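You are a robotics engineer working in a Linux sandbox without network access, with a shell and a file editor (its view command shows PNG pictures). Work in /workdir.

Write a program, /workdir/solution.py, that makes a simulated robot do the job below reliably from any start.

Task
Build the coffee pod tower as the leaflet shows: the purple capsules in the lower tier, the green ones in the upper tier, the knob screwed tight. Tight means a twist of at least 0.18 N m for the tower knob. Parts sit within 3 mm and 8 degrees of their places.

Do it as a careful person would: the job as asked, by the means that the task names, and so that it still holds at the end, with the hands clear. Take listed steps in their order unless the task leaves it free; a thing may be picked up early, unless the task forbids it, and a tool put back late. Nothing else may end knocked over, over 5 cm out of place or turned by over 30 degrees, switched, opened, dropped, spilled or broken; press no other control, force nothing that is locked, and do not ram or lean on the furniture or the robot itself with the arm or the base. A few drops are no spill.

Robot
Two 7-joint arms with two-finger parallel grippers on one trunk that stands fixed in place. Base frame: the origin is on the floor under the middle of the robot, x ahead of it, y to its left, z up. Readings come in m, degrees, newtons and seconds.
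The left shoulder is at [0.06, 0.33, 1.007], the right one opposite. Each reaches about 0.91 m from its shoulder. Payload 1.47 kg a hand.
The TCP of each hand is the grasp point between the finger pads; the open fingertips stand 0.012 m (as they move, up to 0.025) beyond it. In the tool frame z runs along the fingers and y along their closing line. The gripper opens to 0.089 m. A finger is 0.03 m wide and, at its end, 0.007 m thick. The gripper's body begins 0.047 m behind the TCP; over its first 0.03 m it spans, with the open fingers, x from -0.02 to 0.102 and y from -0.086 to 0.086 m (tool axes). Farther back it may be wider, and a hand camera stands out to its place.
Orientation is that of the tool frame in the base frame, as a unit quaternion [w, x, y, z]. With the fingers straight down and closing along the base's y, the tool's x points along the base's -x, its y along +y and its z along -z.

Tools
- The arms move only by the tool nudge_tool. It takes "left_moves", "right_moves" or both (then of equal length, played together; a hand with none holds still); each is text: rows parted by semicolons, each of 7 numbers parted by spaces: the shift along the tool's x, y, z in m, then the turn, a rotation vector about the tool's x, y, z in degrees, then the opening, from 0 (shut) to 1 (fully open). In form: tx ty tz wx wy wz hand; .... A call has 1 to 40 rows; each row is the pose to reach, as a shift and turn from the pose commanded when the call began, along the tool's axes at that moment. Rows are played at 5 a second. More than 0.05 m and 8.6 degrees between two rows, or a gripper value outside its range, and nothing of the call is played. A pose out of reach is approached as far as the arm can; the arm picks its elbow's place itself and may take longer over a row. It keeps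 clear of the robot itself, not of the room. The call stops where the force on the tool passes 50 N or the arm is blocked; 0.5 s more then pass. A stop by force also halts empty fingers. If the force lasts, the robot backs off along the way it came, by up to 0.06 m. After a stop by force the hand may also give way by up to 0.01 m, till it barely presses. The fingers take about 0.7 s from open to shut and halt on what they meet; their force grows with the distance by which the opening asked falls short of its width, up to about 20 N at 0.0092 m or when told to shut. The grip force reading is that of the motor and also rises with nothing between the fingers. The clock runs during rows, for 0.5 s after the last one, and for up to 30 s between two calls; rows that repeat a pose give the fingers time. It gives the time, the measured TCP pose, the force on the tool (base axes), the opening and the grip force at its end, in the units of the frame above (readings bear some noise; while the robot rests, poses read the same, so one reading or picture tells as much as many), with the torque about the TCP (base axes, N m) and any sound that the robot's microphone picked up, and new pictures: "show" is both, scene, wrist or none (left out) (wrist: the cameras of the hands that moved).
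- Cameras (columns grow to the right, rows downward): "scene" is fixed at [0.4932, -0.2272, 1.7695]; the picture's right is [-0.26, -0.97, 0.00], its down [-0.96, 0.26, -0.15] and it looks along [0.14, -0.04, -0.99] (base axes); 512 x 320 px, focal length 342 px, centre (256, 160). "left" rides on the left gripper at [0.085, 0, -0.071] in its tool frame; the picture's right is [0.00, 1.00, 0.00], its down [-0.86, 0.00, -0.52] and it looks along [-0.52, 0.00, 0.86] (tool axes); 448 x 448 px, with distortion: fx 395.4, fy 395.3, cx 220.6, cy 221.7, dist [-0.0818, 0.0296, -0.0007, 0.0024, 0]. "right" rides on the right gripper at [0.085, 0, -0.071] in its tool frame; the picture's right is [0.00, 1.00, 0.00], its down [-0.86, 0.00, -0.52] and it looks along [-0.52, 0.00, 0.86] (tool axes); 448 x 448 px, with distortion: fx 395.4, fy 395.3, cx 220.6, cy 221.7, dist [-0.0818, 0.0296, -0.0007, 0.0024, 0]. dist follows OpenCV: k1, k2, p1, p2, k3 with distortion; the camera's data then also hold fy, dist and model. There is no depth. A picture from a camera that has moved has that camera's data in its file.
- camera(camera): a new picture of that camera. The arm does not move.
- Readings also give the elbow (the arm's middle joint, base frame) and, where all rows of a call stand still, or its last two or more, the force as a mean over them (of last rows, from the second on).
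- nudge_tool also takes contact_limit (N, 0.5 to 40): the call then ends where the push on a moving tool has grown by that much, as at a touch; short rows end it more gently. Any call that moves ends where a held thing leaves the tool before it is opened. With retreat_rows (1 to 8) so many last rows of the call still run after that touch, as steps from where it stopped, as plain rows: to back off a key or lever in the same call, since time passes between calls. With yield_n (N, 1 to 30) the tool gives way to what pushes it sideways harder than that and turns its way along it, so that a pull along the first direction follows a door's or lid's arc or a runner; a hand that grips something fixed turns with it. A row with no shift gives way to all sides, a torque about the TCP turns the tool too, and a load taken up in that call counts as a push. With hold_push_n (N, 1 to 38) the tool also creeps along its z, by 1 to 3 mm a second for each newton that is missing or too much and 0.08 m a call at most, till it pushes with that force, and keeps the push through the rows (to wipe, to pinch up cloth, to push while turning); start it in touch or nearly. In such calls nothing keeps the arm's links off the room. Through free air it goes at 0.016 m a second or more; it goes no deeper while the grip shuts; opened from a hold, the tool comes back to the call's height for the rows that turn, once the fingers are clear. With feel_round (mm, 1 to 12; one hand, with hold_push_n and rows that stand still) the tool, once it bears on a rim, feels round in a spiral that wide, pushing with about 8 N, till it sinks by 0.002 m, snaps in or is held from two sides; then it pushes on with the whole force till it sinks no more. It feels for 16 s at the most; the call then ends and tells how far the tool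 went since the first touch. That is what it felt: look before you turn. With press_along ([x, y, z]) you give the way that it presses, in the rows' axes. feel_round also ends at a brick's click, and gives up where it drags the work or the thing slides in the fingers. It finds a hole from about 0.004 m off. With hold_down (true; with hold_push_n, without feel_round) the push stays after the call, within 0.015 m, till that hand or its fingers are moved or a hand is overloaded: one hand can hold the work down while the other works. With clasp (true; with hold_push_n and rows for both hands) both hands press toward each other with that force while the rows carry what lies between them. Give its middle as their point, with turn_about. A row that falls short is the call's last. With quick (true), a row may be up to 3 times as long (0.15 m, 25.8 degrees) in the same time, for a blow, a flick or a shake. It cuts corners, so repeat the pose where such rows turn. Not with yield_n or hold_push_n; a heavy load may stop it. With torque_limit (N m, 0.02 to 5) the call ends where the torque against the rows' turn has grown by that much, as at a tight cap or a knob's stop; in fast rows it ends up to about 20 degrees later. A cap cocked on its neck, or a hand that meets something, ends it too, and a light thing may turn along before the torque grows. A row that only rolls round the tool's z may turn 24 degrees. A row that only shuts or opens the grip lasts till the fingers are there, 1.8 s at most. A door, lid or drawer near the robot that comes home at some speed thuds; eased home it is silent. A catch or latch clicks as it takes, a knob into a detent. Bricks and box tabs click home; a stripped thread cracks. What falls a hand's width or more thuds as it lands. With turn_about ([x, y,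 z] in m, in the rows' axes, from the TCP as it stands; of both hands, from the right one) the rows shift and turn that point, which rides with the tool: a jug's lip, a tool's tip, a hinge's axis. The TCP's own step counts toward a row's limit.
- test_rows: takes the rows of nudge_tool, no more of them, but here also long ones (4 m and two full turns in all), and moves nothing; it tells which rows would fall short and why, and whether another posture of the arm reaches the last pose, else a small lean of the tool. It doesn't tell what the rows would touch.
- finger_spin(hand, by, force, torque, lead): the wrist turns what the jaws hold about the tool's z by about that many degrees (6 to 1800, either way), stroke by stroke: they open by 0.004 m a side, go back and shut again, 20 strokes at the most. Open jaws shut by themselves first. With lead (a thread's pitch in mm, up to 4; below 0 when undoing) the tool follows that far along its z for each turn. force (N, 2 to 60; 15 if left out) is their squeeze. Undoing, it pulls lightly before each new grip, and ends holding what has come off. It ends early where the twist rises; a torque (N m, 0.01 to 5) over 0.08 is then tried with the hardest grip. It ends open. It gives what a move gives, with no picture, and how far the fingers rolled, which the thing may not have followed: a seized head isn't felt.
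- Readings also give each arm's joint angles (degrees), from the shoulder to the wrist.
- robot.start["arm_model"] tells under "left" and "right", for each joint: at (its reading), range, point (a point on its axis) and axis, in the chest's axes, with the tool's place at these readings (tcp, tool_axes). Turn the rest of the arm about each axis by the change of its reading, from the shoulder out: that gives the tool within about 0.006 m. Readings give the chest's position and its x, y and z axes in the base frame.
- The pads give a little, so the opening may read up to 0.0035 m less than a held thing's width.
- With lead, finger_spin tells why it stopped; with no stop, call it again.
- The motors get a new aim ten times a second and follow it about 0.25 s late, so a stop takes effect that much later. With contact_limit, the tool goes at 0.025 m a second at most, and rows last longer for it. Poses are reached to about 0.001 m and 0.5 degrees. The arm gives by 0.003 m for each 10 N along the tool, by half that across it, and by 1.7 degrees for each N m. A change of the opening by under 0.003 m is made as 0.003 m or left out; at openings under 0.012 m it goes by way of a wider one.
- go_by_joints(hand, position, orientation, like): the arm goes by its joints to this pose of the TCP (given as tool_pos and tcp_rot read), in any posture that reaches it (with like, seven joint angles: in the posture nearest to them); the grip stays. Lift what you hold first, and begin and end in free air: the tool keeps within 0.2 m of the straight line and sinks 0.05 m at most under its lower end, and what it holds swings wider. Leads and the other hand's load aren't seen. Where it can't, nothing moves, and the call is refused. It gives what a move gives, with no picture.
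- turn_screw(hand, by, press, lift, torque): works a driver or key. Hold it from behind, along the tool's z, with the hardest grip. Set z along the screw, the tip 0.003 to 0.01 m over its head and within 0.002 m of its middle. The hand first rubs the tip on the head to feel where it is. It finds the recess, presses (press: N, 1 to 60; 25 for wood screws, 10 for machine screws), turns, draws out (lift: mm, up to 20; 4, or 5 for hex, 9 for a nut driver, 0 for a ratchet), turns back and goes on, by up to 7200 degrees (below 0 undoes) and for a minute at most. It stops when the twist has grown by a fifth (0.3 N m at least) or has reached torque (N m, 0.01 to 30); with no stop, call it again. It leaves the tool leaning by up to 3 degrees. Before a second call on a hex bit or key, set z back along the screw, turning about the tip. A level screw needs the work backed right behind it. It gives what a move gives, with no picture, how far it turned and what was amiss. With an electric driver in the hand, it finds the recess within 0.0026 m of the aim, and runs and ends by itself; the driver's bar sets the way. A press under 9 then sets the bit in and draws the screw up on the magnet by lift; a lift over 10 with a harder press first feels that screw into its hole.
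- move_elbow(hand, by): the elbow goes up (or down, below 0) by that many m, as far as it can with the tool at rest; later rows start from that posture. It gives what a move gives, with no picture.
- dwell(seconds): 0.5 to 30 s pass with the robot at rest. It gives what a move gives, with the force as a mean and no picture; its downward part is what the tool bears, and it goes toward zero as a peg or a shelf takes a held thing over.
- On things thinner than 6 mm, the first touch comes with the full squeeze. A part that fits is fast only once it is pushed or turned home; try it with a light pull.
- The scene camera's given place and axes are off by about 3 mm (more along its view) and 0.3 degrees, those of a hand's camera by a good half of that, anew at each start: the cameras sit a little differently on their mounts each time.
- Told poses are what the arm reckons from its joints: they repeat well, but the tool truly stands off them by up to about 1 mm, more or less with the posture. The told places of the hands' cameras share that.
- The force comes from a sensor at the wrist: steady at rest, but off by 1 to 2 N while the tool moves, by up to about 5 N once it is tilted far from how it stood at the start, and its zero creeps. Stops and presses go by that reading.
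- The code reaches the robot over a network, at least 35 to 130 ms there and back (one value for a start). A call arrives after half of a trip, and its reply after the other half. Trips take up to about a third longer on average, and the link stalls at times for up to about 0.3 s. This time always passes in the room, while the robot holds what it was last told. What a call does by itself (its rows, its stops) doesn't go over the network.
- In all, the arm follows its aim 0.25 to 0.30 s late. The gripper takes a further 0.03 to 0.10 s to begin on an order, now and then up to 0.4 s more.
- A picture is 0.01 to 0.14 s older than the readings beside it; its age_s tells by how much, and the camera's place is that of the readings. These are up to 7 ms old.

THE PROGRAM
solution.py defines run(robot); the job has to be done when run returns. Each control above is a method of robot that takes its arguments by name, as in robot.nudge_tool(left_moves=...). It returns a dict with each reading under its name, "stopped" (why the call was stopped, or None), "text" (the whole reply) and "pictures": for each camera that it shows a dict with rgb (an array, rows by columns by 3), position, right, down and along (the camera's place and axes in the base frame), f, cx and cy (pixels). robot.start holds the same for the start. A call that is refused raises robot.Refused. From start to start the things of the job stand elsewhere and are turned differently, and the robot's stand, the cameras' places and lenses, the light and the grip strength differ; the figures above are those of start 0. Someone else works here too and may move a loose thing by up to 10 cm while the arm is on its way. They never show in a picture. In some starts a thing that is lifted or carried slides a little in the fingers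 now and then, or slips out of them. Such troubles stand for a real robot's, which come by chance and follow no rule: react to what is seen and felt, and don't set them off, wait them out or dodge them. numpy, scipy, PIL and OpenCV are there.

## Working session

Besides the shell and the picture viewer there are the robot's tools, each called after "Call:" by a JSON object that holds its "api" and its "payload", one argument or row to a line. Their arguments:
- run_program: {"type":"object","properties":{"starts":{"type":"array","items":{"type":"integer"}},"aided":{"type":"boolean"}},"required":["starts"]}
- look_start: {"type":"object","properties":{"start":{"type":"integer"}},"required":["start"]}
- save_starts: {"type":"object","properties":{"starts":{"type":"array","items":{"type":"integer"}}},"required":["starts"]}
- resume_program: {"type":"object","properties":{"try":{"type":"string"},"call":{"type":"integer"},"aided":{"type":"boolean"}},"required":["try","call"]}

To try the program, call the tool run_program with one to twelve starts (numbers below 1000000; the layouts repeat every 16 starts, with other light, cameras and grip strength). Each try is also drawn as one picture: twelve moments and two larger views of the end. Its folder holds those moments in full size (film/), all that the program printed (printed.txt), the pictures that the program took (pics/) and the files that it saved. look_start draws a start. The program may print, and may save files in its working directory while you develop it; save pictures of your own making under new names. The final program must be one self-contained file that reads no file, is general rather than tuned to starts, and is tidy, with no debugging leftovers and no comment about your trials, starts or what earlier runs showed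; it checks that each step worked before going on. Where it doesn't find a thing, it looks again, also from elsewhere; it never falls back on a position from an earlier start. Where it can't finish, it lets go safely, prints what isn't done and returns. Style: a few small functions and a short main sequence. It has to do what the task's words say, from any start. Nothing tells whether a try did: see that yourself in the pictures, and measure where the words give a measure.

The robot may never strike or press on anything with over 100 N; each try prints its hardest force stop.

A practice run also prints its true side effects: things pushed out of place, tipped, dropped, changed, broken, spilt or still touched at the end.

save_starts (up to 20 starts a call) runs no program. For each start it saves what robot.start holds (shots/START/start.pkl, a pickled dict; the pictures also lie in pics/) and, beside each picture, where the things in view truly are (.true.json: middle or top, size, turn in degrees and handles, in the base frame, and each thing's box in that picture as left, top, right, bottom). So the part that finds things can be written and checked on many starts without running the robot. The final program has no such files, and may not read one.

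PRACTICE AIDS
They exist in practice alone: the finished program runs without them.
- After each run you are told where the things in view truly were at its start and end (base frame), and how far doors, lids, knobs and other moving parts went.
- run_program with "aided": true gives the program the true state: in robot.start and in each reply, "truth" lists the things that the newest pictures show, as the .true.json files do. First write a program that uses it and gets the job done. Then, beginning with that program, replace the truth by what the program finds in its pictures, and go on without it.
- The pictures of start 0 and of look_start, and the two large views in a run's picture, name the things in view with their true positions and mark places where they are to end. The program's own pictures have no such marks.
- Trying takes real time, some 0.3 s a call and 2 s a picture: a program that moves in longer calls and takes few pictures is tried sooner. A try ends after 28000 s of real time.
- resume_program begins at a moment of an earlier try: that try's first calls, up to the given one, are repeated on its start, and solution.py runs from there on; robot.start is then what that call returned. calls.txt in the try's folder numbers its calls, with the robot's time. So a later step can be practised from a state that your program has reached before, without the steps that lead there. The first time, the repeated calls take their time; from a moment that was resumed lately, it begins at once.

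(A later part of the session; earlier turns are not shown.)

Call:
{"api": "run_program", "payload": {
  "starts": [0],
  "aided": true
}}

```text
start 0: the program ran to its end; ended at 36 s after 37 calls; force stops 0; side effects: none; picture: runs/002_start0/film.png
truly, at the start (base frame, m): pod tower base middle [0.72, -0.282, 0.799], turned -94.0 degrees; pod tier middle [0.796, -0.11, 0.755], turned 0.0 degrees; purple coffee capsule middle [0.491, -0.078, 0.762], turned 42.0 degrees; purple coffee capsule middle [0.623, -0.043, 0.762], turned -92.0 degrees; purple coffee capsule middle [0.535, -0.287, 0.762], turned -79.0 degrees; purple coffee capsule middle [0.512, -0.507, 0.762], turned 110.0 degrees; pod tier middle [0.79, -0.462, 0.755], turned -99.0 degrees; green coffee capsule middle [0.482, -0.431, 0.762], turned -173.0 degrees; green coffee capsule middle [0.46, -0.185, 0.762], turned -18.0 degrees; green coffee capsule middle [0.641, -0.459, 0.762], turned 140.0 degrees; green coffee capsule middle [0.593, -0.129, 0.762], turned 164.0 degrees; spacer sleeve middle [0.607, -0.211, 0.756], turned -52.0 degrees; tower knob middle [0.6, -0.358, 0.755], turned 150.0 degrees; label middle [0.66, 0.065, 0.815], turned -90.0 degrees; label feeder middle [0.696, 0.065, 0.777], turned -90.0 degrees; mailer right inner wall middle [0.603, 0.182, 0.741], turned to 0.0 degrees (shut 90.0, open 0.0)
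truly, at the end (base frame, m): pod tower base middle [0.72, -0.282, 0.799], turned -94.0 degrees; pod tier middle [0.796, -0.11, 0.755], turned 0.0 degrees; purple coffee capsule middle [0.491, -0.078, 0.762], turned 42.0 degrees; purple coffee capsule middle [0.623, -0.043, 0.762], turned -92.0 degrees; purple coffee capsule middle [0.535, -0.287, 0.762], turned -79.0 degrees; purple coffee capsule middle [0.512, -0.507, 0.762], turned 110.0 degrees; pod tier middle [0.79, -0.462, 0.755], turned -99.0 degrees; green coffee capsule middle [0.482, -0.431, 0.762], turned -173.0 degrees; green coffee capsule middle [0.46, -0.185, 0.762], turned -18.0 degrees; green coffee capsule middle [0.641, -0.459, 0.762], turned 140.0 degrees; green coffee capsule middle [0.593, -0.129, 0.762], turned 164.0 degrees; spacer sleeve middle [0.607, -0.211, 0.756], turned -52.0 degrees; tower knob middle [0.6, -0.358, 0.755], turned 150.0 degrees; mailer right front ear middle [0.503, 0.265, 0.741], turned to -0.0 degrees (shut 90.0, open 0.0); mailer front wall middle [0.502, 0.395, 0.741], turned to 0.0 degrees (shut 90.0, open 0.0); mailer right outer wall middle [0.603, 0.257, 0.741], turned to 0.0 degrees (shut 90.0, open 0.0)
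truly, parts that move: mailer right inner wall turns from 90 (shut) to 0 (open) degrees: 0 at the start, 0 to 0 on the way, 0 at the end; mailer right front ear turns from 90 (shut) to 0 (open) degrees: -0 at the start, -0 to -0 on the way, -0 at the end; mailer front wall turns from 90 (shut) to 0 (open) degrees: 0 at the start, 0 to 0 on the way, 0 at the end; mailer right outer wall turns from 90 (shut) to 0 (open) degrees: 0 at the start, 0 to 0 on the way, 0 at the end
3, -58.9, 135.0, 21.2, 40.5, 91.3, 172.5] F [-0.1 -0.1 -0.1] w 0.0888 t 10.9 
move right [ 0.66  -0.282  0.98 ] err [-0.3 -0.4 -0.3] rot 0.12 q [-108.0, -28.4, 104.6, 110.7, 40.5, 41.3, 158.2] F [-0.1 -0.3  0.1] w 0.0888 t 13.2 
move right [ 0.6693 -0.282   0.9075] err [ 0.  -0.6 -0.2] rot 0.23 q [-117.6, -33.4, 116.9, 112.4, 49.7, 33.7, 151.9] F [-0.2 -0.2  0. ] w 0.0888 t 14.4 
move right [ 0.7171 -0.282   0.9315] err [-0.7  0.4  0.4] rot 0.23 q [-146.7, -52.8, 124.4, 62.3, 41.2, 83.2, 166.0] F [ 0.   0.1 -0.1] w 0.0888 t 16.1 
move right [ 0.7489 -0.282   0.9258] err [-22.8  -0.1   4.3] rot 18.12 q [-164.6, -65.3, 130.7, 28.2, 43.0, 101.9, 174.6] F [-0.2  0.1 -0.3] w 0.0888 t 17.4 
move right [ 0.75 -0.11  0.93] err [ -18.1 -114.9   -0.2] rot 4.25 q [-157.6, -72.1, 99.1, 26.3, 73.8, 106.4, 175.9] F [ 0.  -0.2 -0.6] w 0.0888 t 19.1 
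move right [ 0.7828 -0.11    0.8466] err [ -47.2 -100.5   72.5] rot 3.57 q [-156.7, -76.3, 84.3, 25.6, 89.0, 108.4, 176.4] F [-0.2 -0.1 -0.1] w 0.0888 t 20.2 
move right [ 0.7287 -0.11    0.8436] err [ 0.8 -0.2  0.4] rot 0.24 q [-110.3, -94.1, 81.5, 85.7, 101.3, 73.9, 164.4] F [0.  0.  0.1] w 0.0888 t 22.1 
move right [ 0.6  -0.2   0.93] err [-0.1 -0.5 -0.7] rot 0.16 q [-110.7, -80.5, 73.5, 94.3, 79.0, 105.4, 152.1] F [ 0.  -0.2 -0.2] w 0.0888 t 24.0 
move right [ 0.6093 -0.211   0.826 ] err [ 0.1 -0.1 -0.5] rot 0.20 q [-110.3, -88.2, 82.1, 99.1, 87.1, 97.5, 150.3] F [-0.3  0.   0. ] w 0.0888 t 25.4 
move right [ 0.6   -0.358  0.87 ] err [-0.8  0.3  1.2] rot 0.23 q [-122.5, -84.4, 78.2, 102.4, 81.7, 100.0, 133.7] F [-0.2  0.1  0. ] w 0.0888 t 27.3 
move right [ 0.6023 -0.358   0.821 ] err [ 0.6  0.3 -0.3] rot 0.26 q [-122.3, -86.8, 83.6, 103.7, 85.5, 95.7, 133.6] F [-0.2  0.  -0.1] w 0.0888 t 28.5 
move right [ 0.56 -0.34  0.87] err [ 0.4 -0.2  0.4] rot 0.34 q [-95.6, -96.0, 78.9, 131.6, 94.1, 78.2, 163.2] F [-0.1 -0.2 -0.2] w 0.0888 t 30.4 
move right [ 0.5561 -0.3326  0.8325] err [-0.9 -0.1 -0.2] rot 0.28 q [-92.5, -94.3, 85.6, 133.4, 97.1, 72.2, 163.7] F [-0.1 -0.2 -0.2] w 0.0888 t 31.4 
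move right [ 0.5  -0.29  0.87] err [-0.1  0.2 -0.1] rot 0.27 q [-81.2, -89.4, 77.9, 146.1, 98.3, 79.5, 131.1] F [-0.2 -0.1  0.1] w 0.0888 t 33.1 
move right [ 0.4677 -0.287   0.8536] err [ 0.4 -0.3 -0.2] rot 0.42 q [-74.2, -91.4, 79.9, 152.4, 99.6, 78.5, 132.5] F [-0.2 -0.3  0.2] w 0.0888 t 34.1 
move right [ 0.5 -0.3  1. ] err [ 0.  -0.1 -0.2] rot 0.47 q [-102.3, -70.9, 64.1, 113.0, 61.7, 104.6, 136.3] F [-0.3 -0.2 -0.1] w 0.0888 t 35.8
```

```bash
cd /workdir; ls runs/002_start0 runs/002_start0/*/; head -40 runs/002_start0/printed.txt | cut -c1-260; head -5 runs/002_start0/calls.txt | cut -c1-300
cat > mont.py <<'E'
import sys
from PIL import Image
out,cols,sc=sys.argv[1],int(sys.argv[2]),float(sys.argv[3]); fs=sys.argv[4:]
ims=[Image.open(f).convert('RGB') for f in fs]
w=int(max(i.width for i in ims)*sc); h=int(max(i.height for i in ims)*sc)
W=Image.new('RGB',(w*cols,h*((len(ims)+cols-1)//cols)))
import os
for k,i in enumerate(ims):
    if os.environ.get('FLIP'): i=i.rotate(180)
    W.paste(i.resize((int(i.width*sc),int(i.height*sc)),Image.LANCZOS),((k%cols)*w,(k//cols)*h))
W.save(out)
E
```

```text
runs/002_start0:
base_a.pkl
base_b.pkl
base_c.pkl
calls.txt
cap_b.pkl
film
film.png
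knob_a.pkl
knob_b.pkl
pics
printed.txt
solution.py
sp_a.pkl
tier_a.pkl
tier_b.pkl

runs/002_start0/film/:
00_0s.png
01_6s.png
02_6s.png
03_13s.png
04_13s.png
05_19s.png
06_19s.png
07_25s.png
08_25s.png
09_31s.png
10_31s.png
11_36s.png

runs/002_start0/pics/:
000_left.json
000_left.png
000_right.json
000_right.png
000_scene.json
000_scene.png
005_right.json
005_right.png
007_right.json
007_right.png
009_right.json
009_right.png
011_right.json
011_right.png
013_right.json
013_right.png
017_right.json
017_right.png
019_right.json
019_right.png
021_right.json
021_right.png
025_right.json
025_right.png
027_right.json
027_right.png
031_right.json
031_right.png
034_right.json
034_right.png
038_right.json
038_right.png
041_right.json
041_right.png
[{'name': 'pod tower base', 'centre': [0.72, -0.282, 0.799], 'size': [0.116, 0.116, 0.117], 'yaw': -94.0, 'tilt': 0, 'foot_top_z': [0.74, 0.857]}, {'name': 'pod tier', 'centre': [0.796, -0.11, 0.755], 'size': [0.121, 0.121, 0.03], 'yaw': 0.0, 'tilt': 0, 'foot_
move left [0.42 0.3  1.1 ] err [-0.5  0.5  0. ] rot 0.16 q [16.1, -22.8, -8.9, 117.1, -3.4, 85.4, -171.8] F [-0.1  0.   0.1] w 0.0888 t 2.4 
move right [ 0.5 -0.3  1.1] err [-0.5 -0.3  0.3] rot 0.16 q [-59.6, -13.7, 55.6, 102.5, 11.3, 85.5, 174.2] F [-0.3  0.   0. ] w 0.0888 t 4.0 
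move right [ 0.7977 -0.33    1.1145] err [-52.1   5.   -1.9] rot 2.40 q [-170.1, -54.0, 126.1, 20.4, 46.5, 100.1, 172.7] F [-0.1  0.1 -0.2] w 0.0888 t 6.3 
taken
move right [ 0.8902 -0.25    0.9267] err [-131.6  -67.6  167.4] rot 1.91 q [-168.9, -54.7, 129.0, 22.8, 44.0, 96.5, 172.9] F [ 0.1 -0.5  0.2] w 0.0888 t 7.5 
move right [ 0.8702 -0.4     0.9267] err [-88.4  64.1 128.6] rot 1.26 q [-171.2, -57.8, 134.2, 23.5, 40.6, 91.0, 171.7] F [-0.3 -0.3 -0.1] w 0.0888 t 8.7 
move right [ 0.9502 -0.25    1.0267] err [-167.1  -84.1   27.5] rot 1.02 q [-171.3, -58.2, 134.4, 22.9, 40.6, 90.9, 172.1] F [-0.2 -0.1 -0.1] w 0.0888 t 9.9 
move right [ 0.9402 -0.4     1.0267] err [-156.6   65.4   27.2] rot 1.02 q [-172.3, -58.9, 135.0, 21.2, 40.5, 91.3, 172.5] F [-0.1 -0.1 -0.1] w 0.0888 t 10.9 
move right [ 0.66  -0.282  0.98 ] err [-0.3 -0.4 -0.3] rot 0.12 q [-108.0, -28.4, 104.6, 110.7, 40.5, 41.3, 158.2] F [-0.1 -0.3  0.1] w 0.0888 t 13.2 
move right [ 0.6693 -0.282   0.9075] err [ 0.  -0.6 -0.2] rot 0.23 q [-117.6, -33.4, 116.9, 112.4, 49.7, 33.7, 151.9] F [-0.2 -0.2  0. ] w 0.0888 t 14.4 
move right [ 0.7171 -0.282   0.9315] err [-0.7  0.4  0.4] rot 0.23 q [-146.7, -52.8, 124.4, 62.3, 41.2, 83.2, 166.0] F [ 0.   0.1 -0.1] w 0.0888 t 16.1 
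move right [ 0.7489 -0.282   0.9258] err [-22.8  -0.1   4.3] rot 18.12 q [-164.6, -65.3, 130.7, 28.2, 43.0, 101.9, 174.6] F [-0.2  0.1 -0.3] w 0.0888 t 17.4 
move right [ 0.75 -0.11  0.93] err [ -18.1 -114.9   -0.2] rot 4.25 q [-157.6, -72.1, 99.1, 26.3, 73.8, 106.4, 175.9] F [ 0.  -0.2 -0.6] w 0.0888 t 19.1 
move right [ 0.7828 -0.11    0.8466] err [ -47.2 -100.5   72.5] rot 3.57 q [-156.7, -76.3, 84.3, 25.6, 89.0, 108.4, 176.4] F [-0.2 -0.1 -0.1] w 0.0888 t 20.2 
move right [ 0.7287 -0.11    0.8436] err [ 0.8 -0.2  0.4] rot 0.24 q [-110.3, -94.1, 81.5, 85.7, 101.3, 73.9, 164.4] F [0.  0.  0.1] w 0.0888 t 22.1 
move right [ 0.6  -0.2   0.93] err [-0.1 -0.5 -0.7] rot 0.16 q [-110.7, -80.5, 73.5, 94.3, 79.0, 105.4, 152.1] F [ 0.  -0.2 -0.2] w 0.0888 t 24.0 
move right [ 0.6093 -0.211   0.826 ] err [ 0.1 -0.1 -0.5] rot 0.20 q [-110.3, -88.2, 82.1, 99.1, 87.1, 97.5, 150.3] F [-0.3  0.   0. ] w 0.0888 t 25.4 
move right [ 0.6   -0.358  0.87 ] err [-0.8  0.3  1.2] rot 0.23 q [-122.5, -84.4, 78.2, 102.4, 81.7, 100.0, 133.7] F [-0.2  0.1  0. ] w 0.0888 t 27.3 
move right [ 0.6023 -0.358   0.821 ] err [ 0.6  0.3 -0.3] rot 0.26 q [-122.3, -86.8, 83.6, 103.7, 85.5, 95.7, 133.6] F [-0.2  0.  -0.1] w 0.0888 t 28.5 
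move right [ 0.56 -0.34  0.87] err [ 0.4 -0.2  0.4] rot 0.34 q [-95.6, -96.0, 78.9, 131.6, 94.1, 78.2, 163.2] F [-0.1 -0.2 -0.2] w 0.0888 t 30.4 
move right [ 0.5561 -0.3326  0.8325] err [-0.9 -0.1 -0.2] rot 0.28 q [-92.5, -94.3, 85.6, 133.4, 97.1, 72.2, 163.7] F [-0.1 -0.2 -0.2] w 0.0888 t 31.4 
move right [ 0.5  -0.29  0.87] err [-0.1  0.2 -0.1] rot 0.27 q [-81.2, -89.4, 77.9, 146.1, 98.3, 79.5, 131.1] F [-0.2 -0.1  0.1] w 0.0888 t 33.1 
move right [ 0.4677 -0.287   0.8536] err [ 0.4 -0.3 -0.2] rot 0.42 q [-74.2, -91.4, 79.9, 152.4, 99.6, 78.5, 132.5] F [-0.2 -0.3  0.2] w 0.0888 t 34.1 
move right [ 0.5 -0.3  1. ] err [ 0.  -0.1 -0.2] rot 0.47 q [-102.3, -70.9, 64.1, 113.0, 61.7, 104.6, 136.3] F [-0.3 -0.2 -0.1] w 0.0888 t 35.8 
1 2.4 s nudge_tool
2 4.0 s nudge_tool
3 6.3 s nudge_tool
4 6.4 s camera
5 7.5 s nudge_tool
```

View /workdir/runs/002_start0/film.png

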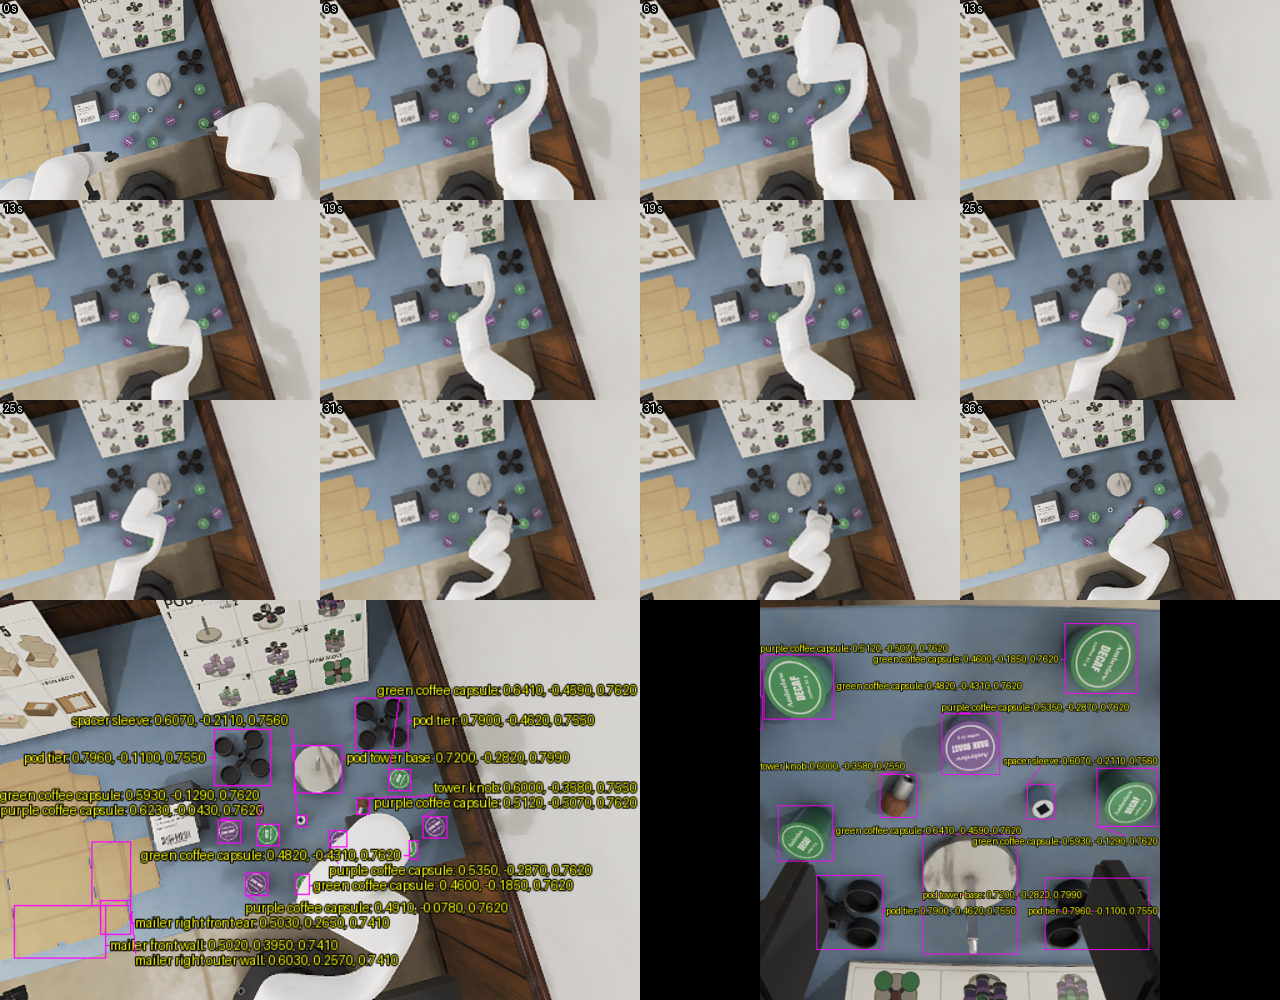

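```bash
cd /workdir; P=runs/002_start0/pics; FLIP=1 python3 mont.py v/a.png 2 2 $P/005_right.png $P/009_right.png;  FLIP=1 python3 mont.py v/b.png 3 1.5 $P/0{17,19,21,25,27,31,34,38,41}_right.png
```

```text
(no output)
```

View /workdir/v/a.png

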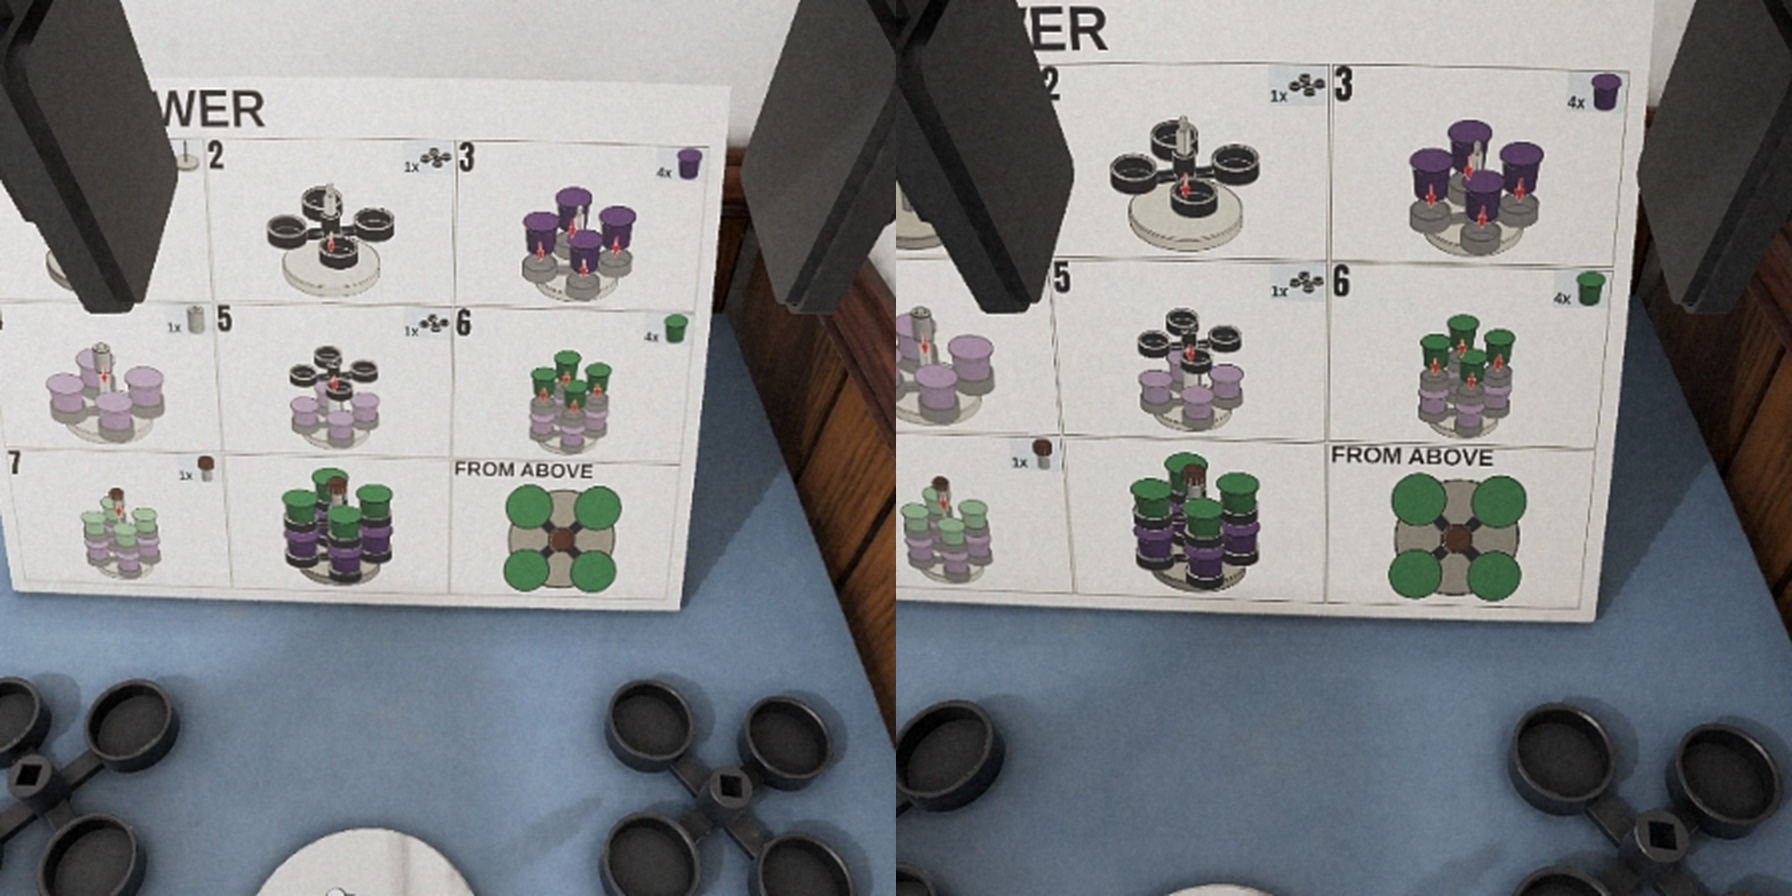

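View /workdir/v/b.png

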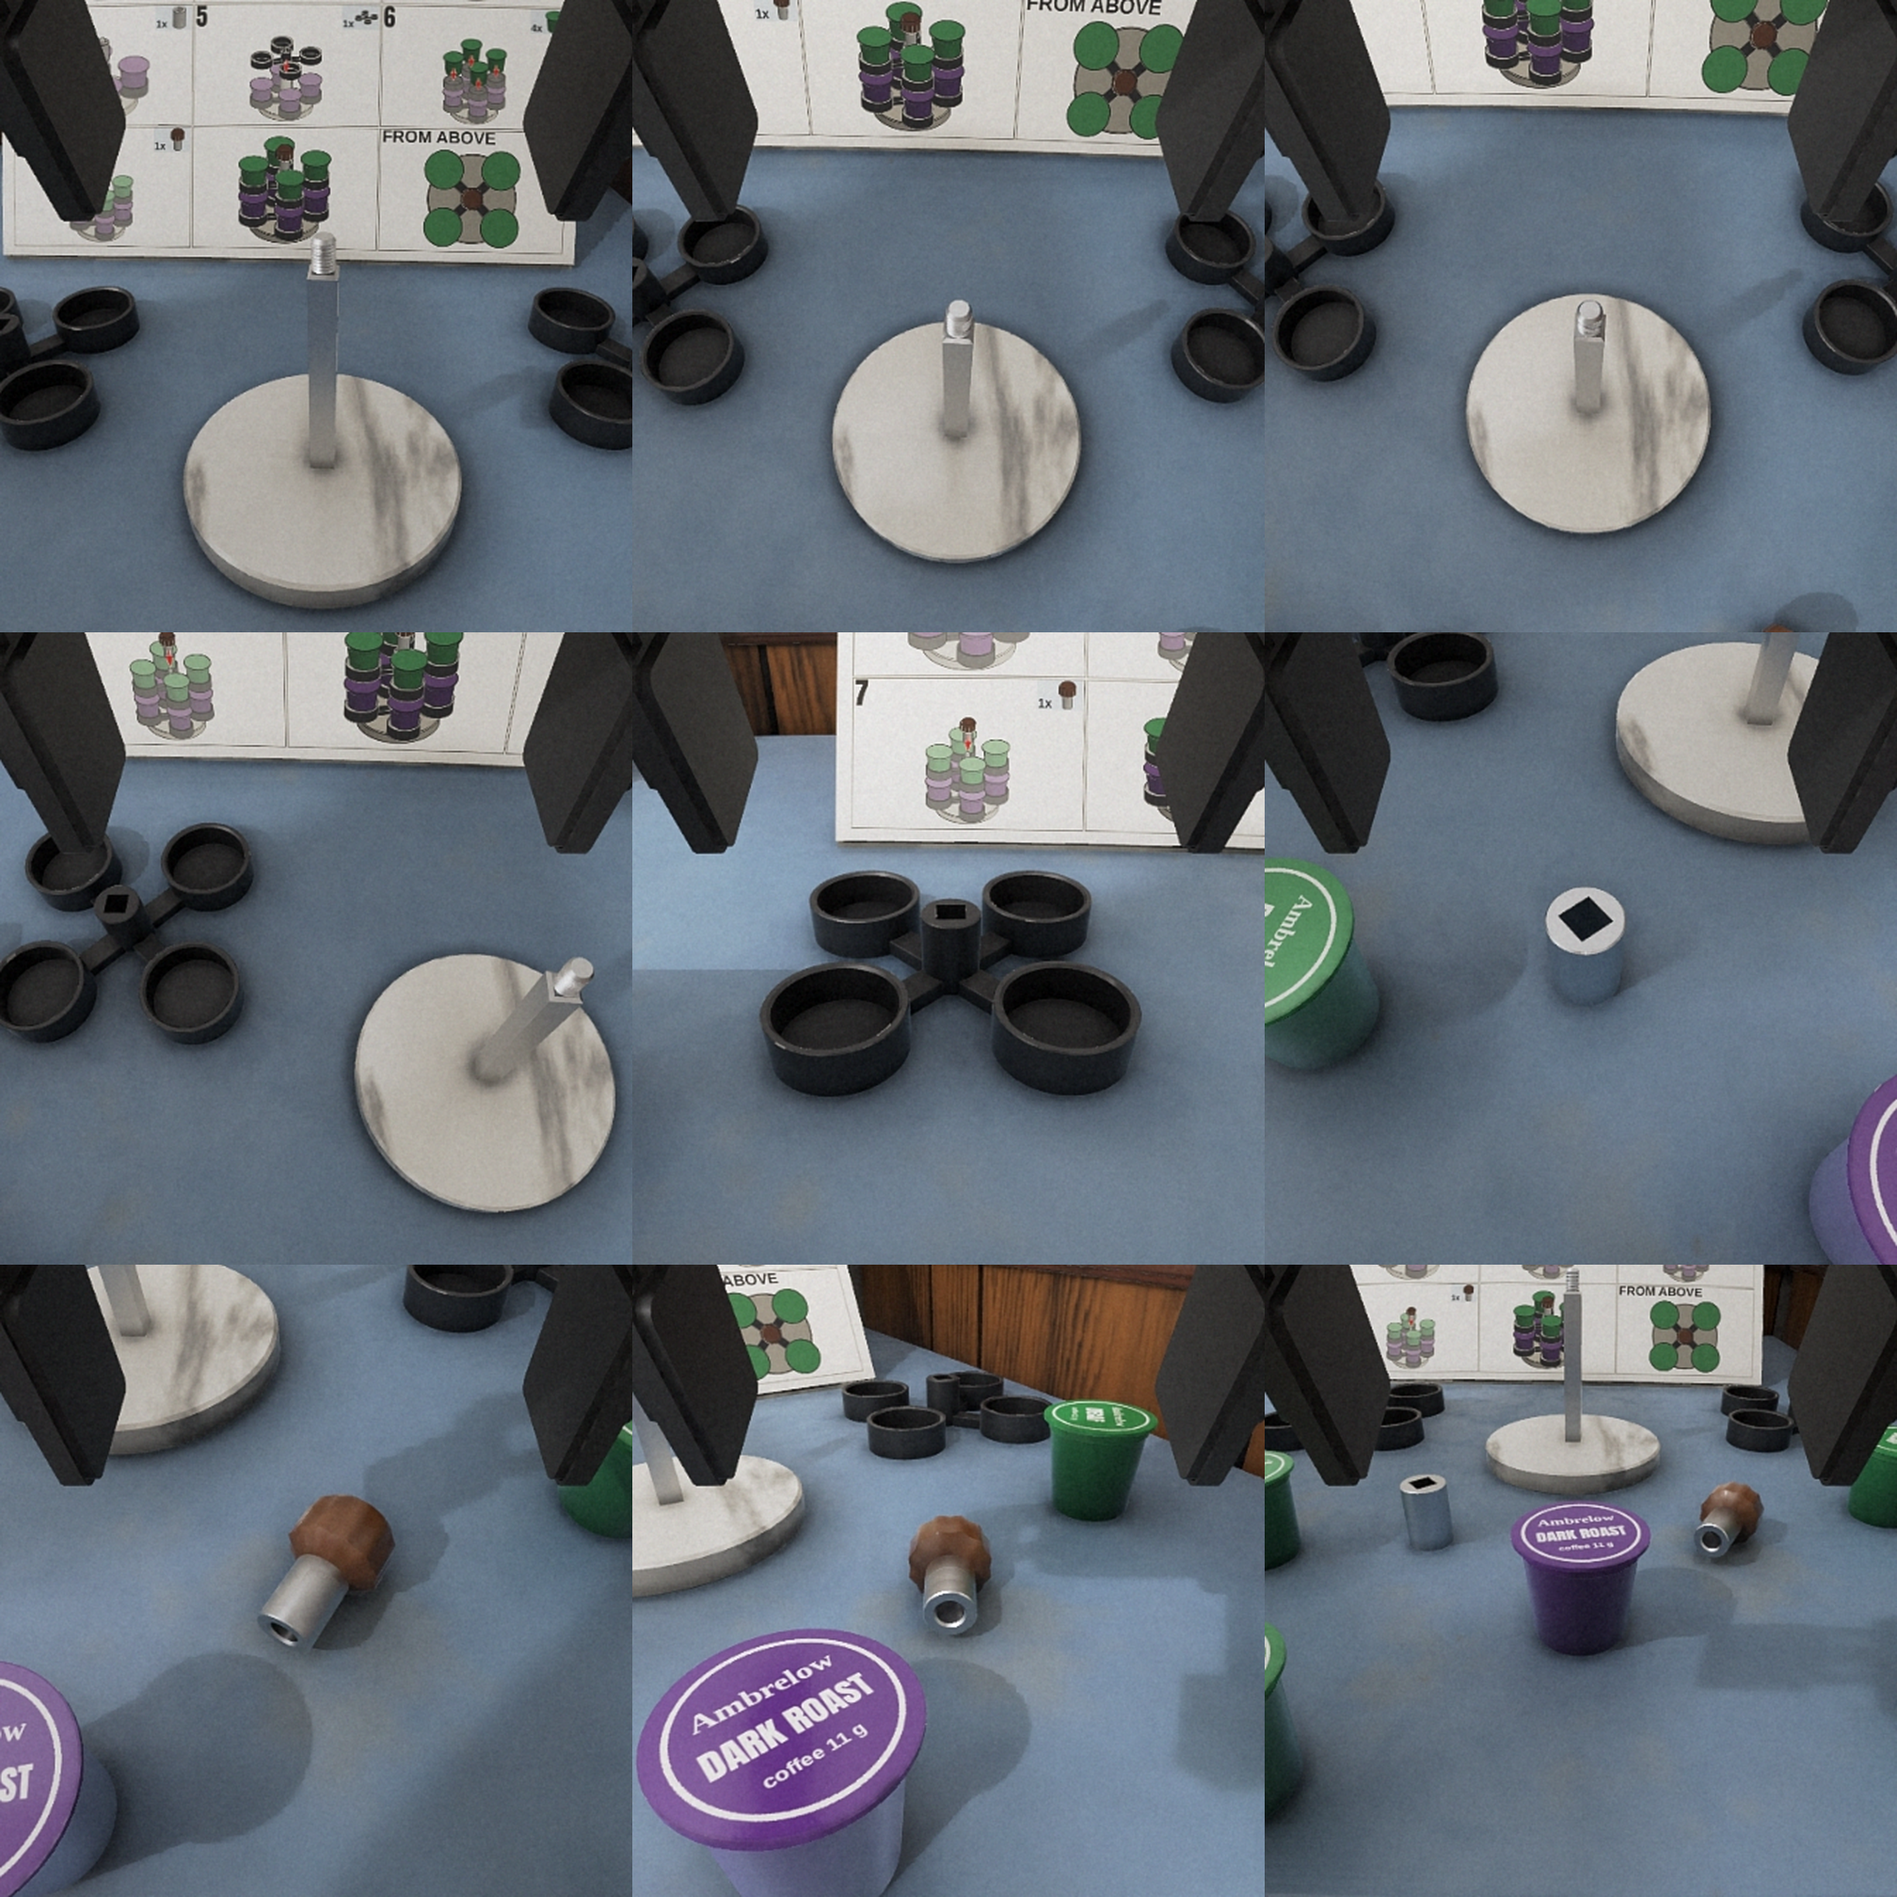

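```bash
cd /workdir; cat > viz.py <<'E'
import numpy as np, cv2, pickle, json
from PIL import Image
def load(path):
    d=json.load(open(path+'.json')); d={k:(np.array(v) if isinstance(v,list) else v) for k,v in d.items()}
    d['rgb']=np.array(Image.open(path+'.png').convert('RGB')); return d
def project(pic,P):
    P=np.asarray(P,float)-pic['position']; z=P@pic['along']; x=P@pic['right']/z; y=P@pic['down']/z
    k1,k2,p1,p2,k3=pic.get('dist',np.zeros(5)); r=x*x+y*y; g=1+r*(k1+r*(k2+r*k3))
    return np.stack([pic['cx']+pic['f']*(x*g+2*p1*x*y+p2*(r+2*x*x)),pic['cy']+pic.get('fy',pic['f'])*(y*g+2*p2*x*y+p1*(r+2*y*y))],-1)
def rays(pic,uv):
    K=np.array([[pic['f'],0,pic['cx']],[0,pic.get('fy',pic['f']),pic['cy']],[0,0,1]])
    n=cv2.undistortPoints(np.asarray(uv,float).reshape(-1,1,2),K,np.asarray(pic.get('dist',np.zeros(5)),float)).reshape(-1,2)
    return n[:,:1]*pic['right']+n[:,1:]*pic['down']+pic['along']
def back(pic,uv,z):
    d=rays(pic,uv); return pic['position']+d*((z-pic['position'][2])/d[:,2:])
def circ(c,r,z,n=48):
    a=np.linspace(0,2*np.pi,n+1); return np.stack([c[0]+r*np.cos(a),c[1]+r*np.sin(a),a*0+z],1)
def sq(c,h,z,yaw):
    a=np.radians(yaw+45+90*np.arange(5)); return np.stack([c[0]+h*2**.5*np.cos(a),c[1]+h*2**.5*np.sin(a),a*0+z],1)
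def draw(pic,curves,box=None,S=4,gamma=1,out=900):
    im=pic['rgb']; im=(255*(im/255.)**gamma).astype(np.uint8)
    if box is None:
        a=np.concatenate([project(pic,c) for c in curves]); m=(a.min(0)+a.max(0))/2; h=(a.max(0)-a.min(0)).max()/2+10; box=(m[0]-h,m[1]-h,2*h)
    S=out/box[2]; M=np.array([[S,0,-box[0]*S],[0,S,-box[1]*S]])
    im=cv2.warpAffine(im,M,(out,out),flags=cv2.INTER_CUBIC)
    for c in curves:
        uv=(project(pic,c)-box[:2])*S
        cv2.polylines(im,[np.round(uv*16).astype(np.int32)],False,(255,0,0),1,cv2.LINE_AA,4)
    return im
def save(ims,name,cols=2):
    while len(ims)%cols: ims=ims+[ims[0]*0]
    Image.fromarray(np.vstack([np.hstack(ims[i:i+cols]) for i in range(0,len(ims),cols)])).save(name)
def ortho(pic,x0,x1,y0,y1,z,res):
    X,Y=np.meshgrid(np.arange(x1,x0,-res),np.arange(y1,y0,-res),indexing='ij')
    uv=project(pic,np.stack([X,Y,X*0+z],-1)).astype(np.float32)
    return cv2.remap(pic['rgb'],uv[...,0],uv[...,1],cv2.INTER_CUBIC)
E
python3 -c "
from viz import *
P='runs/002_start0/pics/'
b=(0.72,-0.282); ims=[]
p=load(P+'017_right'); ims.append(draw(p,[circ(b,.058,.74),circ(b,.058,.754),sq(b,.005,.754,-94),sq(b,.005,.845,-94),circ(b,.004,.857)],out=640))
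ims.append(draw(p,[sq(b,.005,.845,-94),circ(b,.004,.857)],out=640))
p=load(P+'027_right'); t=np.array([.796,-.11]); cs=[circ(t,.011,.77),sq(t,.0055,.77,0)]
for a in (1,-1):
  for c in (1,-1): cs+=[circ(t+[a*.0385,c*.0385],.022,.756),circ(t+[a*.0385,c*.0385],.0195,.756),circ(t+[a*.0385,c*.0385],.022,.74)]
ims.append(draw(p,cs,gamma=.5,out=640))
p=load(P+'031_right'); s=(.607,-.211); ims.append(draw(p,[circ(s,.011,.772),circ(s,.011,.74),sq(s,.0055,.772,-52)],out=640))
p=load(P+'041_right'); s=(.535,-.287); ims.append(draw(p,[circ(s,.025,.785),circ(s,.018,.74),circ(s,.0225,.782)],gamma=.7,out=640))
p=load(P+'034_right'); k=np.array([.6,-.358,.755]); ax=np.array([np.cos(np.radians(150)),np.sin(np.radians(150)),0]); e=np.cross(ax,[0,0,1]); a=np.linspace(0,6.283,40)[:,None]
kc=lambda d,r:k+ax*d+r*(np.cos(a)*e+np.sin(a)*[0,0,1])
ims.append(draw(p,[kc(.0215,.008),kc(.0215,.004),kc(-.0015,.008),kc(-.0015,.015),kc(-.0215,.015)],out=640))
save(ims,'v/a.png',3)
"
```

```text
(no output)
```

View /workdir/v/a.png

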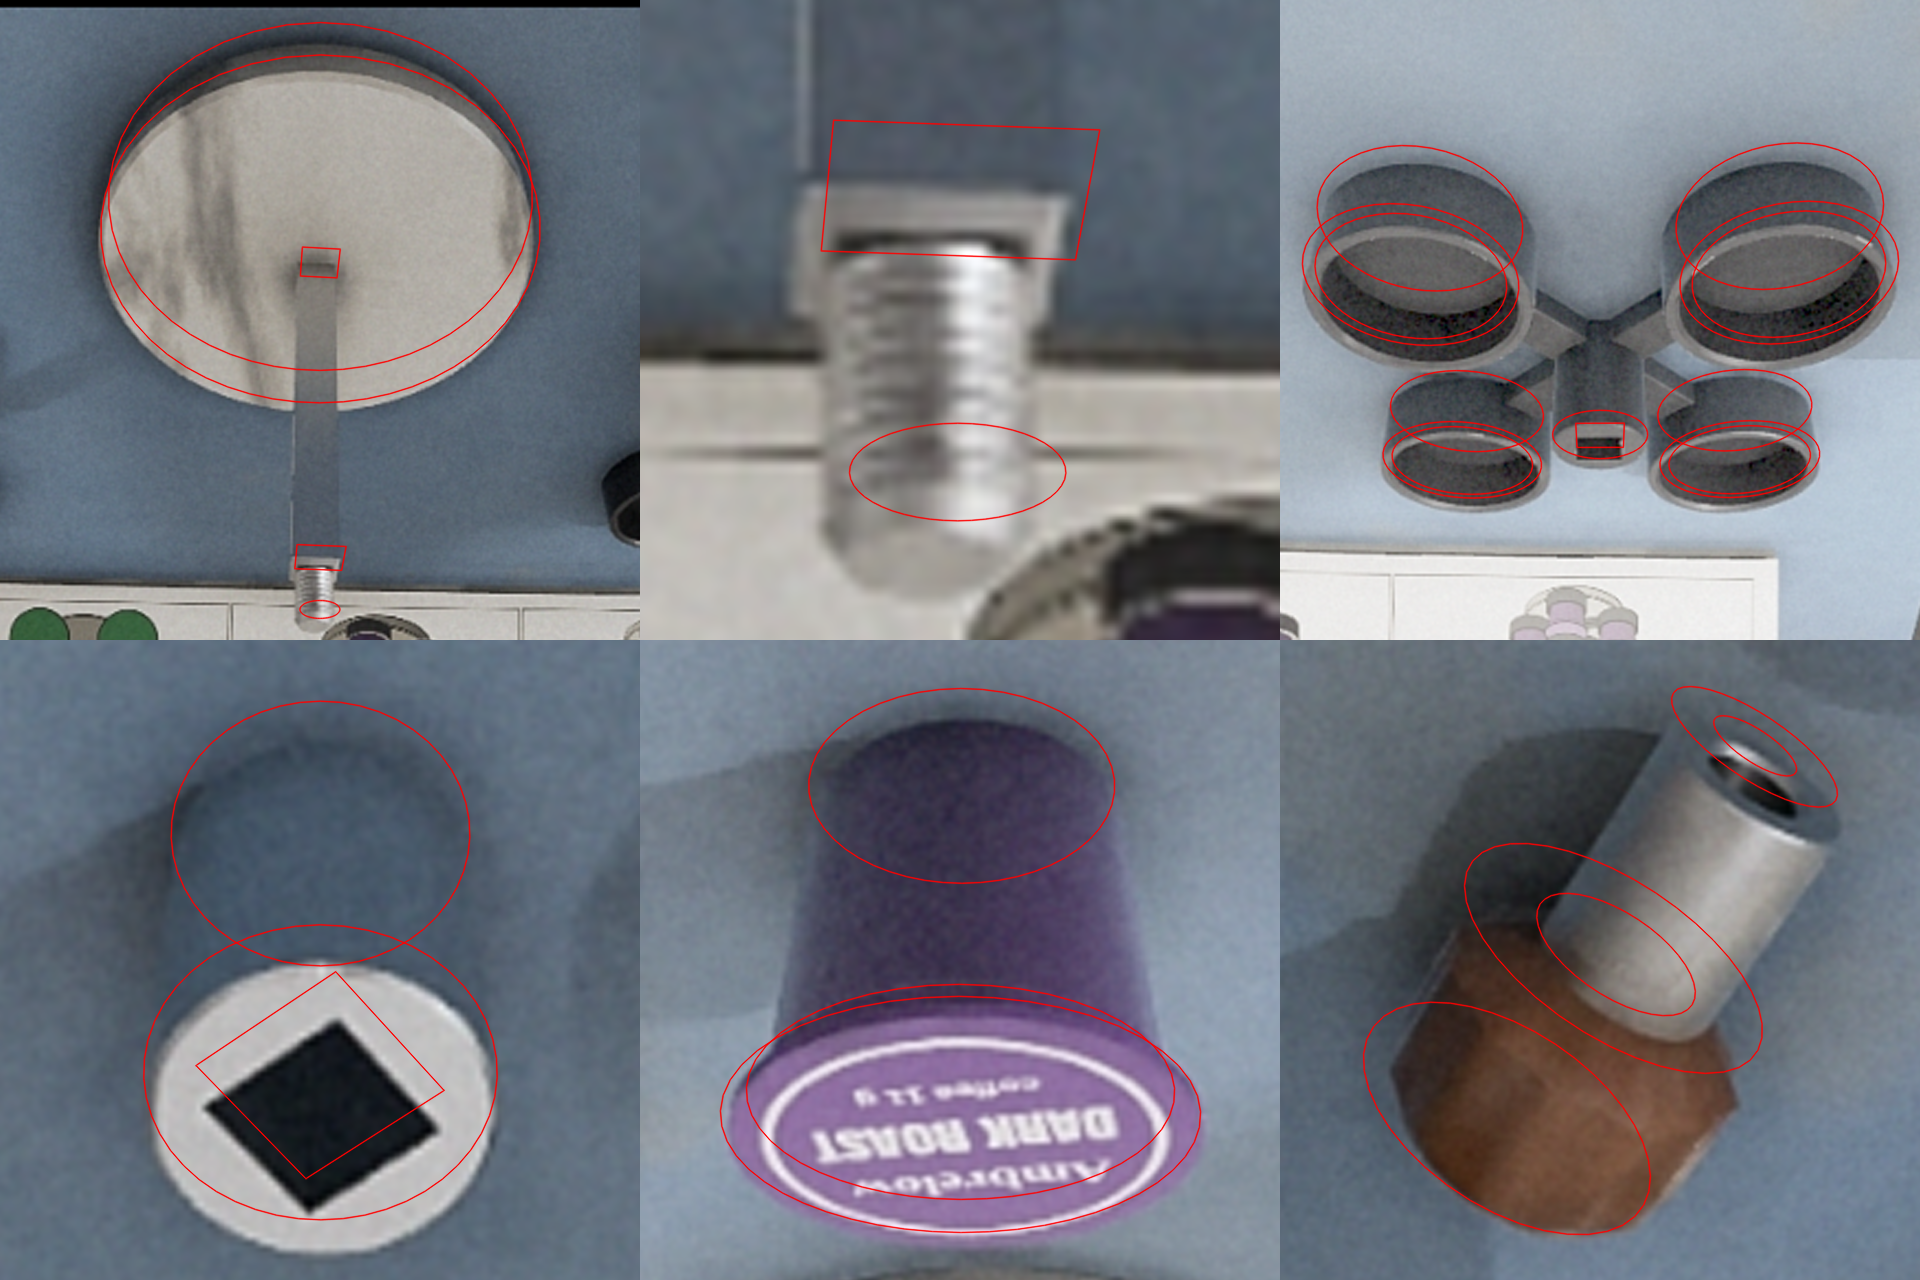

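```bash
cd /workdir; cat > lib1.py <<'E'
import numpy as np, cv2, pickle
from scipy.spatial.transform import Rotation as Rot
def Rz(d): return Rot.from_euler('z',d,degrees=True).as_matrix()
def Ry(d): return Rot.from_euler('y',d,degrees=True).as_matrix()
def Rx(d): return Rot.from_euler('x',d,degrees=True).as_matrix()
def ori(yaw=0,lean=0): return Rz(yaw)@np.diag([1.,-1,-1])@Ry(lean)
def wrap(a,n=360): return (a+n/2)%n-n/2
class Arm:
    def __init__(s,robot,side):
        s.r=robot; s.side=side; s.sh=np.array([0.06,0.33 if side=='left' else -0.33,1.007]); s.take(robot.start); s.open=min(1,s.width/0.089); s.n=0
    def take(s,rep):
        s.rep=rep
        s.p=np.array(rep[s.side+'_tool_pos']); q=rep[s.side+'_tcp_rot']
        s.R=Rot.from_quat([q[1],q[2],q[3],q[0]]).as_matrix()
        s.width=rep[s.side+'_width']; s.F=np.array(rep[s.side+'_wrist_force']); s.T=np.array(rep[s.side+'_ft_torque']); s.q=rep[s.side+'_joint angles']
        y=s.R[:,1]; yaw=np.degrees(np.arctan2(y[0],-y[1])); d=s.p-s.sh
        g=np.degrees(np.arctan2(d[1],d[0]))+s.q[6]*(1 if s.side=='left' else -1)
        s.yaw=g+wrap(yaw-g); s.lean=np.degrees(np.arctan2(s.R[2,0],-s.R[2,2]))
        return rep
    def row(s,p,R): return [*(s.R.T@(p-s.p)),*np.degrees(Rot.from_matrix(s.R.T@R).as_rotvec()),s.open]
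    def play(s,rows,**kw):
        txt='; '.join(' '.join('%.5f'%v for v in r) for r in rows)
        return s.take(s.r.nudge_tool(**{s.side+'_moves':txt},**kw))
    def say(s,tag,p=None):
        print(tag,s.side[0],'p',s.p,'err',None if p is None else np.round((s.p-p)*1000,1),'yl %.1f %.1f'%(s.yaw,s.lean),'q',np.round(s.q).astype(int),'el',s.rep[s.side+'_elbow'],'F',s.F,'T',s.T,'w',s.width,s.rep[s.side+'_gripper_force'],'t',s.rep['t'],s.rep['stopped'] or '',[l for l in s.rep['text'].split('\n') if not l.startswith(('left_','right_','t:','chest'))] or '')
    def move(s,p=None,yaw=None,lean=None,step=0.04,turn=8,hold=1,**kw):
        b=np.array([*(s.p if p is None else p),s.yaw if yaw is None else yaw,s.lean if lean is None else lean])
        while True:
            a=np.array([*s.p,s.yaw,s.lean]); d=b-a
            n=max(1,int(np.ceil(max(np.linalg.norm(d[:3])/step,np.linalg.norm(d[3:])/turn))))
            m=min(n,38,max(1,int(n*150/max(1e-6,np.linalg.norm(d[3:])))))
            ks=list(range(1,m+1))+[n]*hold*(m==n)
            rep=s.play([s.row((a+d*k/n)[:3],ori(*(a+d*k/n)[3:])) for k in ks],**kw)
            if m==n or rep['stopped'] or np.linalg.norm(s.p-(a+d*m/n)[:3])>0.01 or abs(s.yaw-(a+d*m/n)[3])>5: break
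        s.say('move',b[:3]); return rep
    def grip(s,w):
        s.open=min(1,w/0.089); rep=s.play([[0]*6+[s.open]]); s.say('grip %.4f'%w); return rep
    def look(s,name=None,cam=None):
        cam=cam or s.side
        rep=s.r.camera(camera=cam); pic=rep['pictures'][cam]; s.truth=rep.get('truth'); s.n+=1
        pickle.dump(dict(pic=pic,p=s.p,R=s.R,w=s.width,truth=rep.get('truth')),open('%s%02d_%s.pkl'%(s.side[0],s.n,name),'wb'))
        return pic
def aim(target,dist,yaw,lean):
    R=ori(yaw,lean); return np.array(target)-R@np.array([-0.517,0,0.856])*dist-R@np.array([0.085,0,-0.071])
E
cat > e2.py <<'E'
def run(robot):
    L=Arm(robot,'left'); A=Arm(robot,'right'); L.say('s'); A.say('s')
    L.move([0.45,0.33,1.05]); L.move(None,0,0)
    A.move([0.45,-0.28,1.05]); A.move(None,0,0)
    A.move([0.5,-0.15,0.98],0,0)
    L.move(aim([0.5,-0.15,1.05],0.40,-90,110),-90,110); L.look('side_open')
    A.move(None,90,0); L.look('front_open')
    A.grip(0.05); L.look('front50'); A.grip(0.022); L.look('front22'); A.look('own22')
    A.move(None,0,0); L.look('side22'); A.move(None,-90,0); L.look('back22')
    L.move([0.45,0.33,1.05],0,0)
    A.move([0.45,-0.37,0.9],0,0)
    A.move([0.52,-0.30,0.83],0,0)
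    for w in (0.002,0.022,0.03,0.05,0.062,0.089):
        A.grip(w); A.move([0.52,-0.32,0.775],0,0); A.move([0.52,-0.32,0.74],0,0,step=0.002,contact_limit=3); A.move([0.52,-0.32,0.79],0,0)
    A.move([0.5,-0.3,0.95])
    for p,y,l in [([.7,-.3,.95],0,0),([.74,-.3,.93],0,0),([.76,-.3,.93],0,0),([.5,-.3,.9],0,0),([.35,-.4,.85],90,0),([.33,-.4,.85],0,0),([.33,-.2,.85],0,0),([.33,0.08,.85],50,0),([.6,0.08,.95],30,0),([.7,0.,.95],30,30),([.6,-.3,.95],-90,30),([.6,-.3,.95],90,30),([.6,-.3,.95],130,10),([.6,-.3,.95],-130,10),([.45,-.3,.9],0,60),([.45,-.3,.9],0,-35),([.45,-.3,.9],90,60),([.45,-.3,.9],90,-35),([.45,-.3,.95],0,0)]:
        A.move(p,y,l)
E
cat lib1.py e2.py > solution.py
```

```text
(no output)
```

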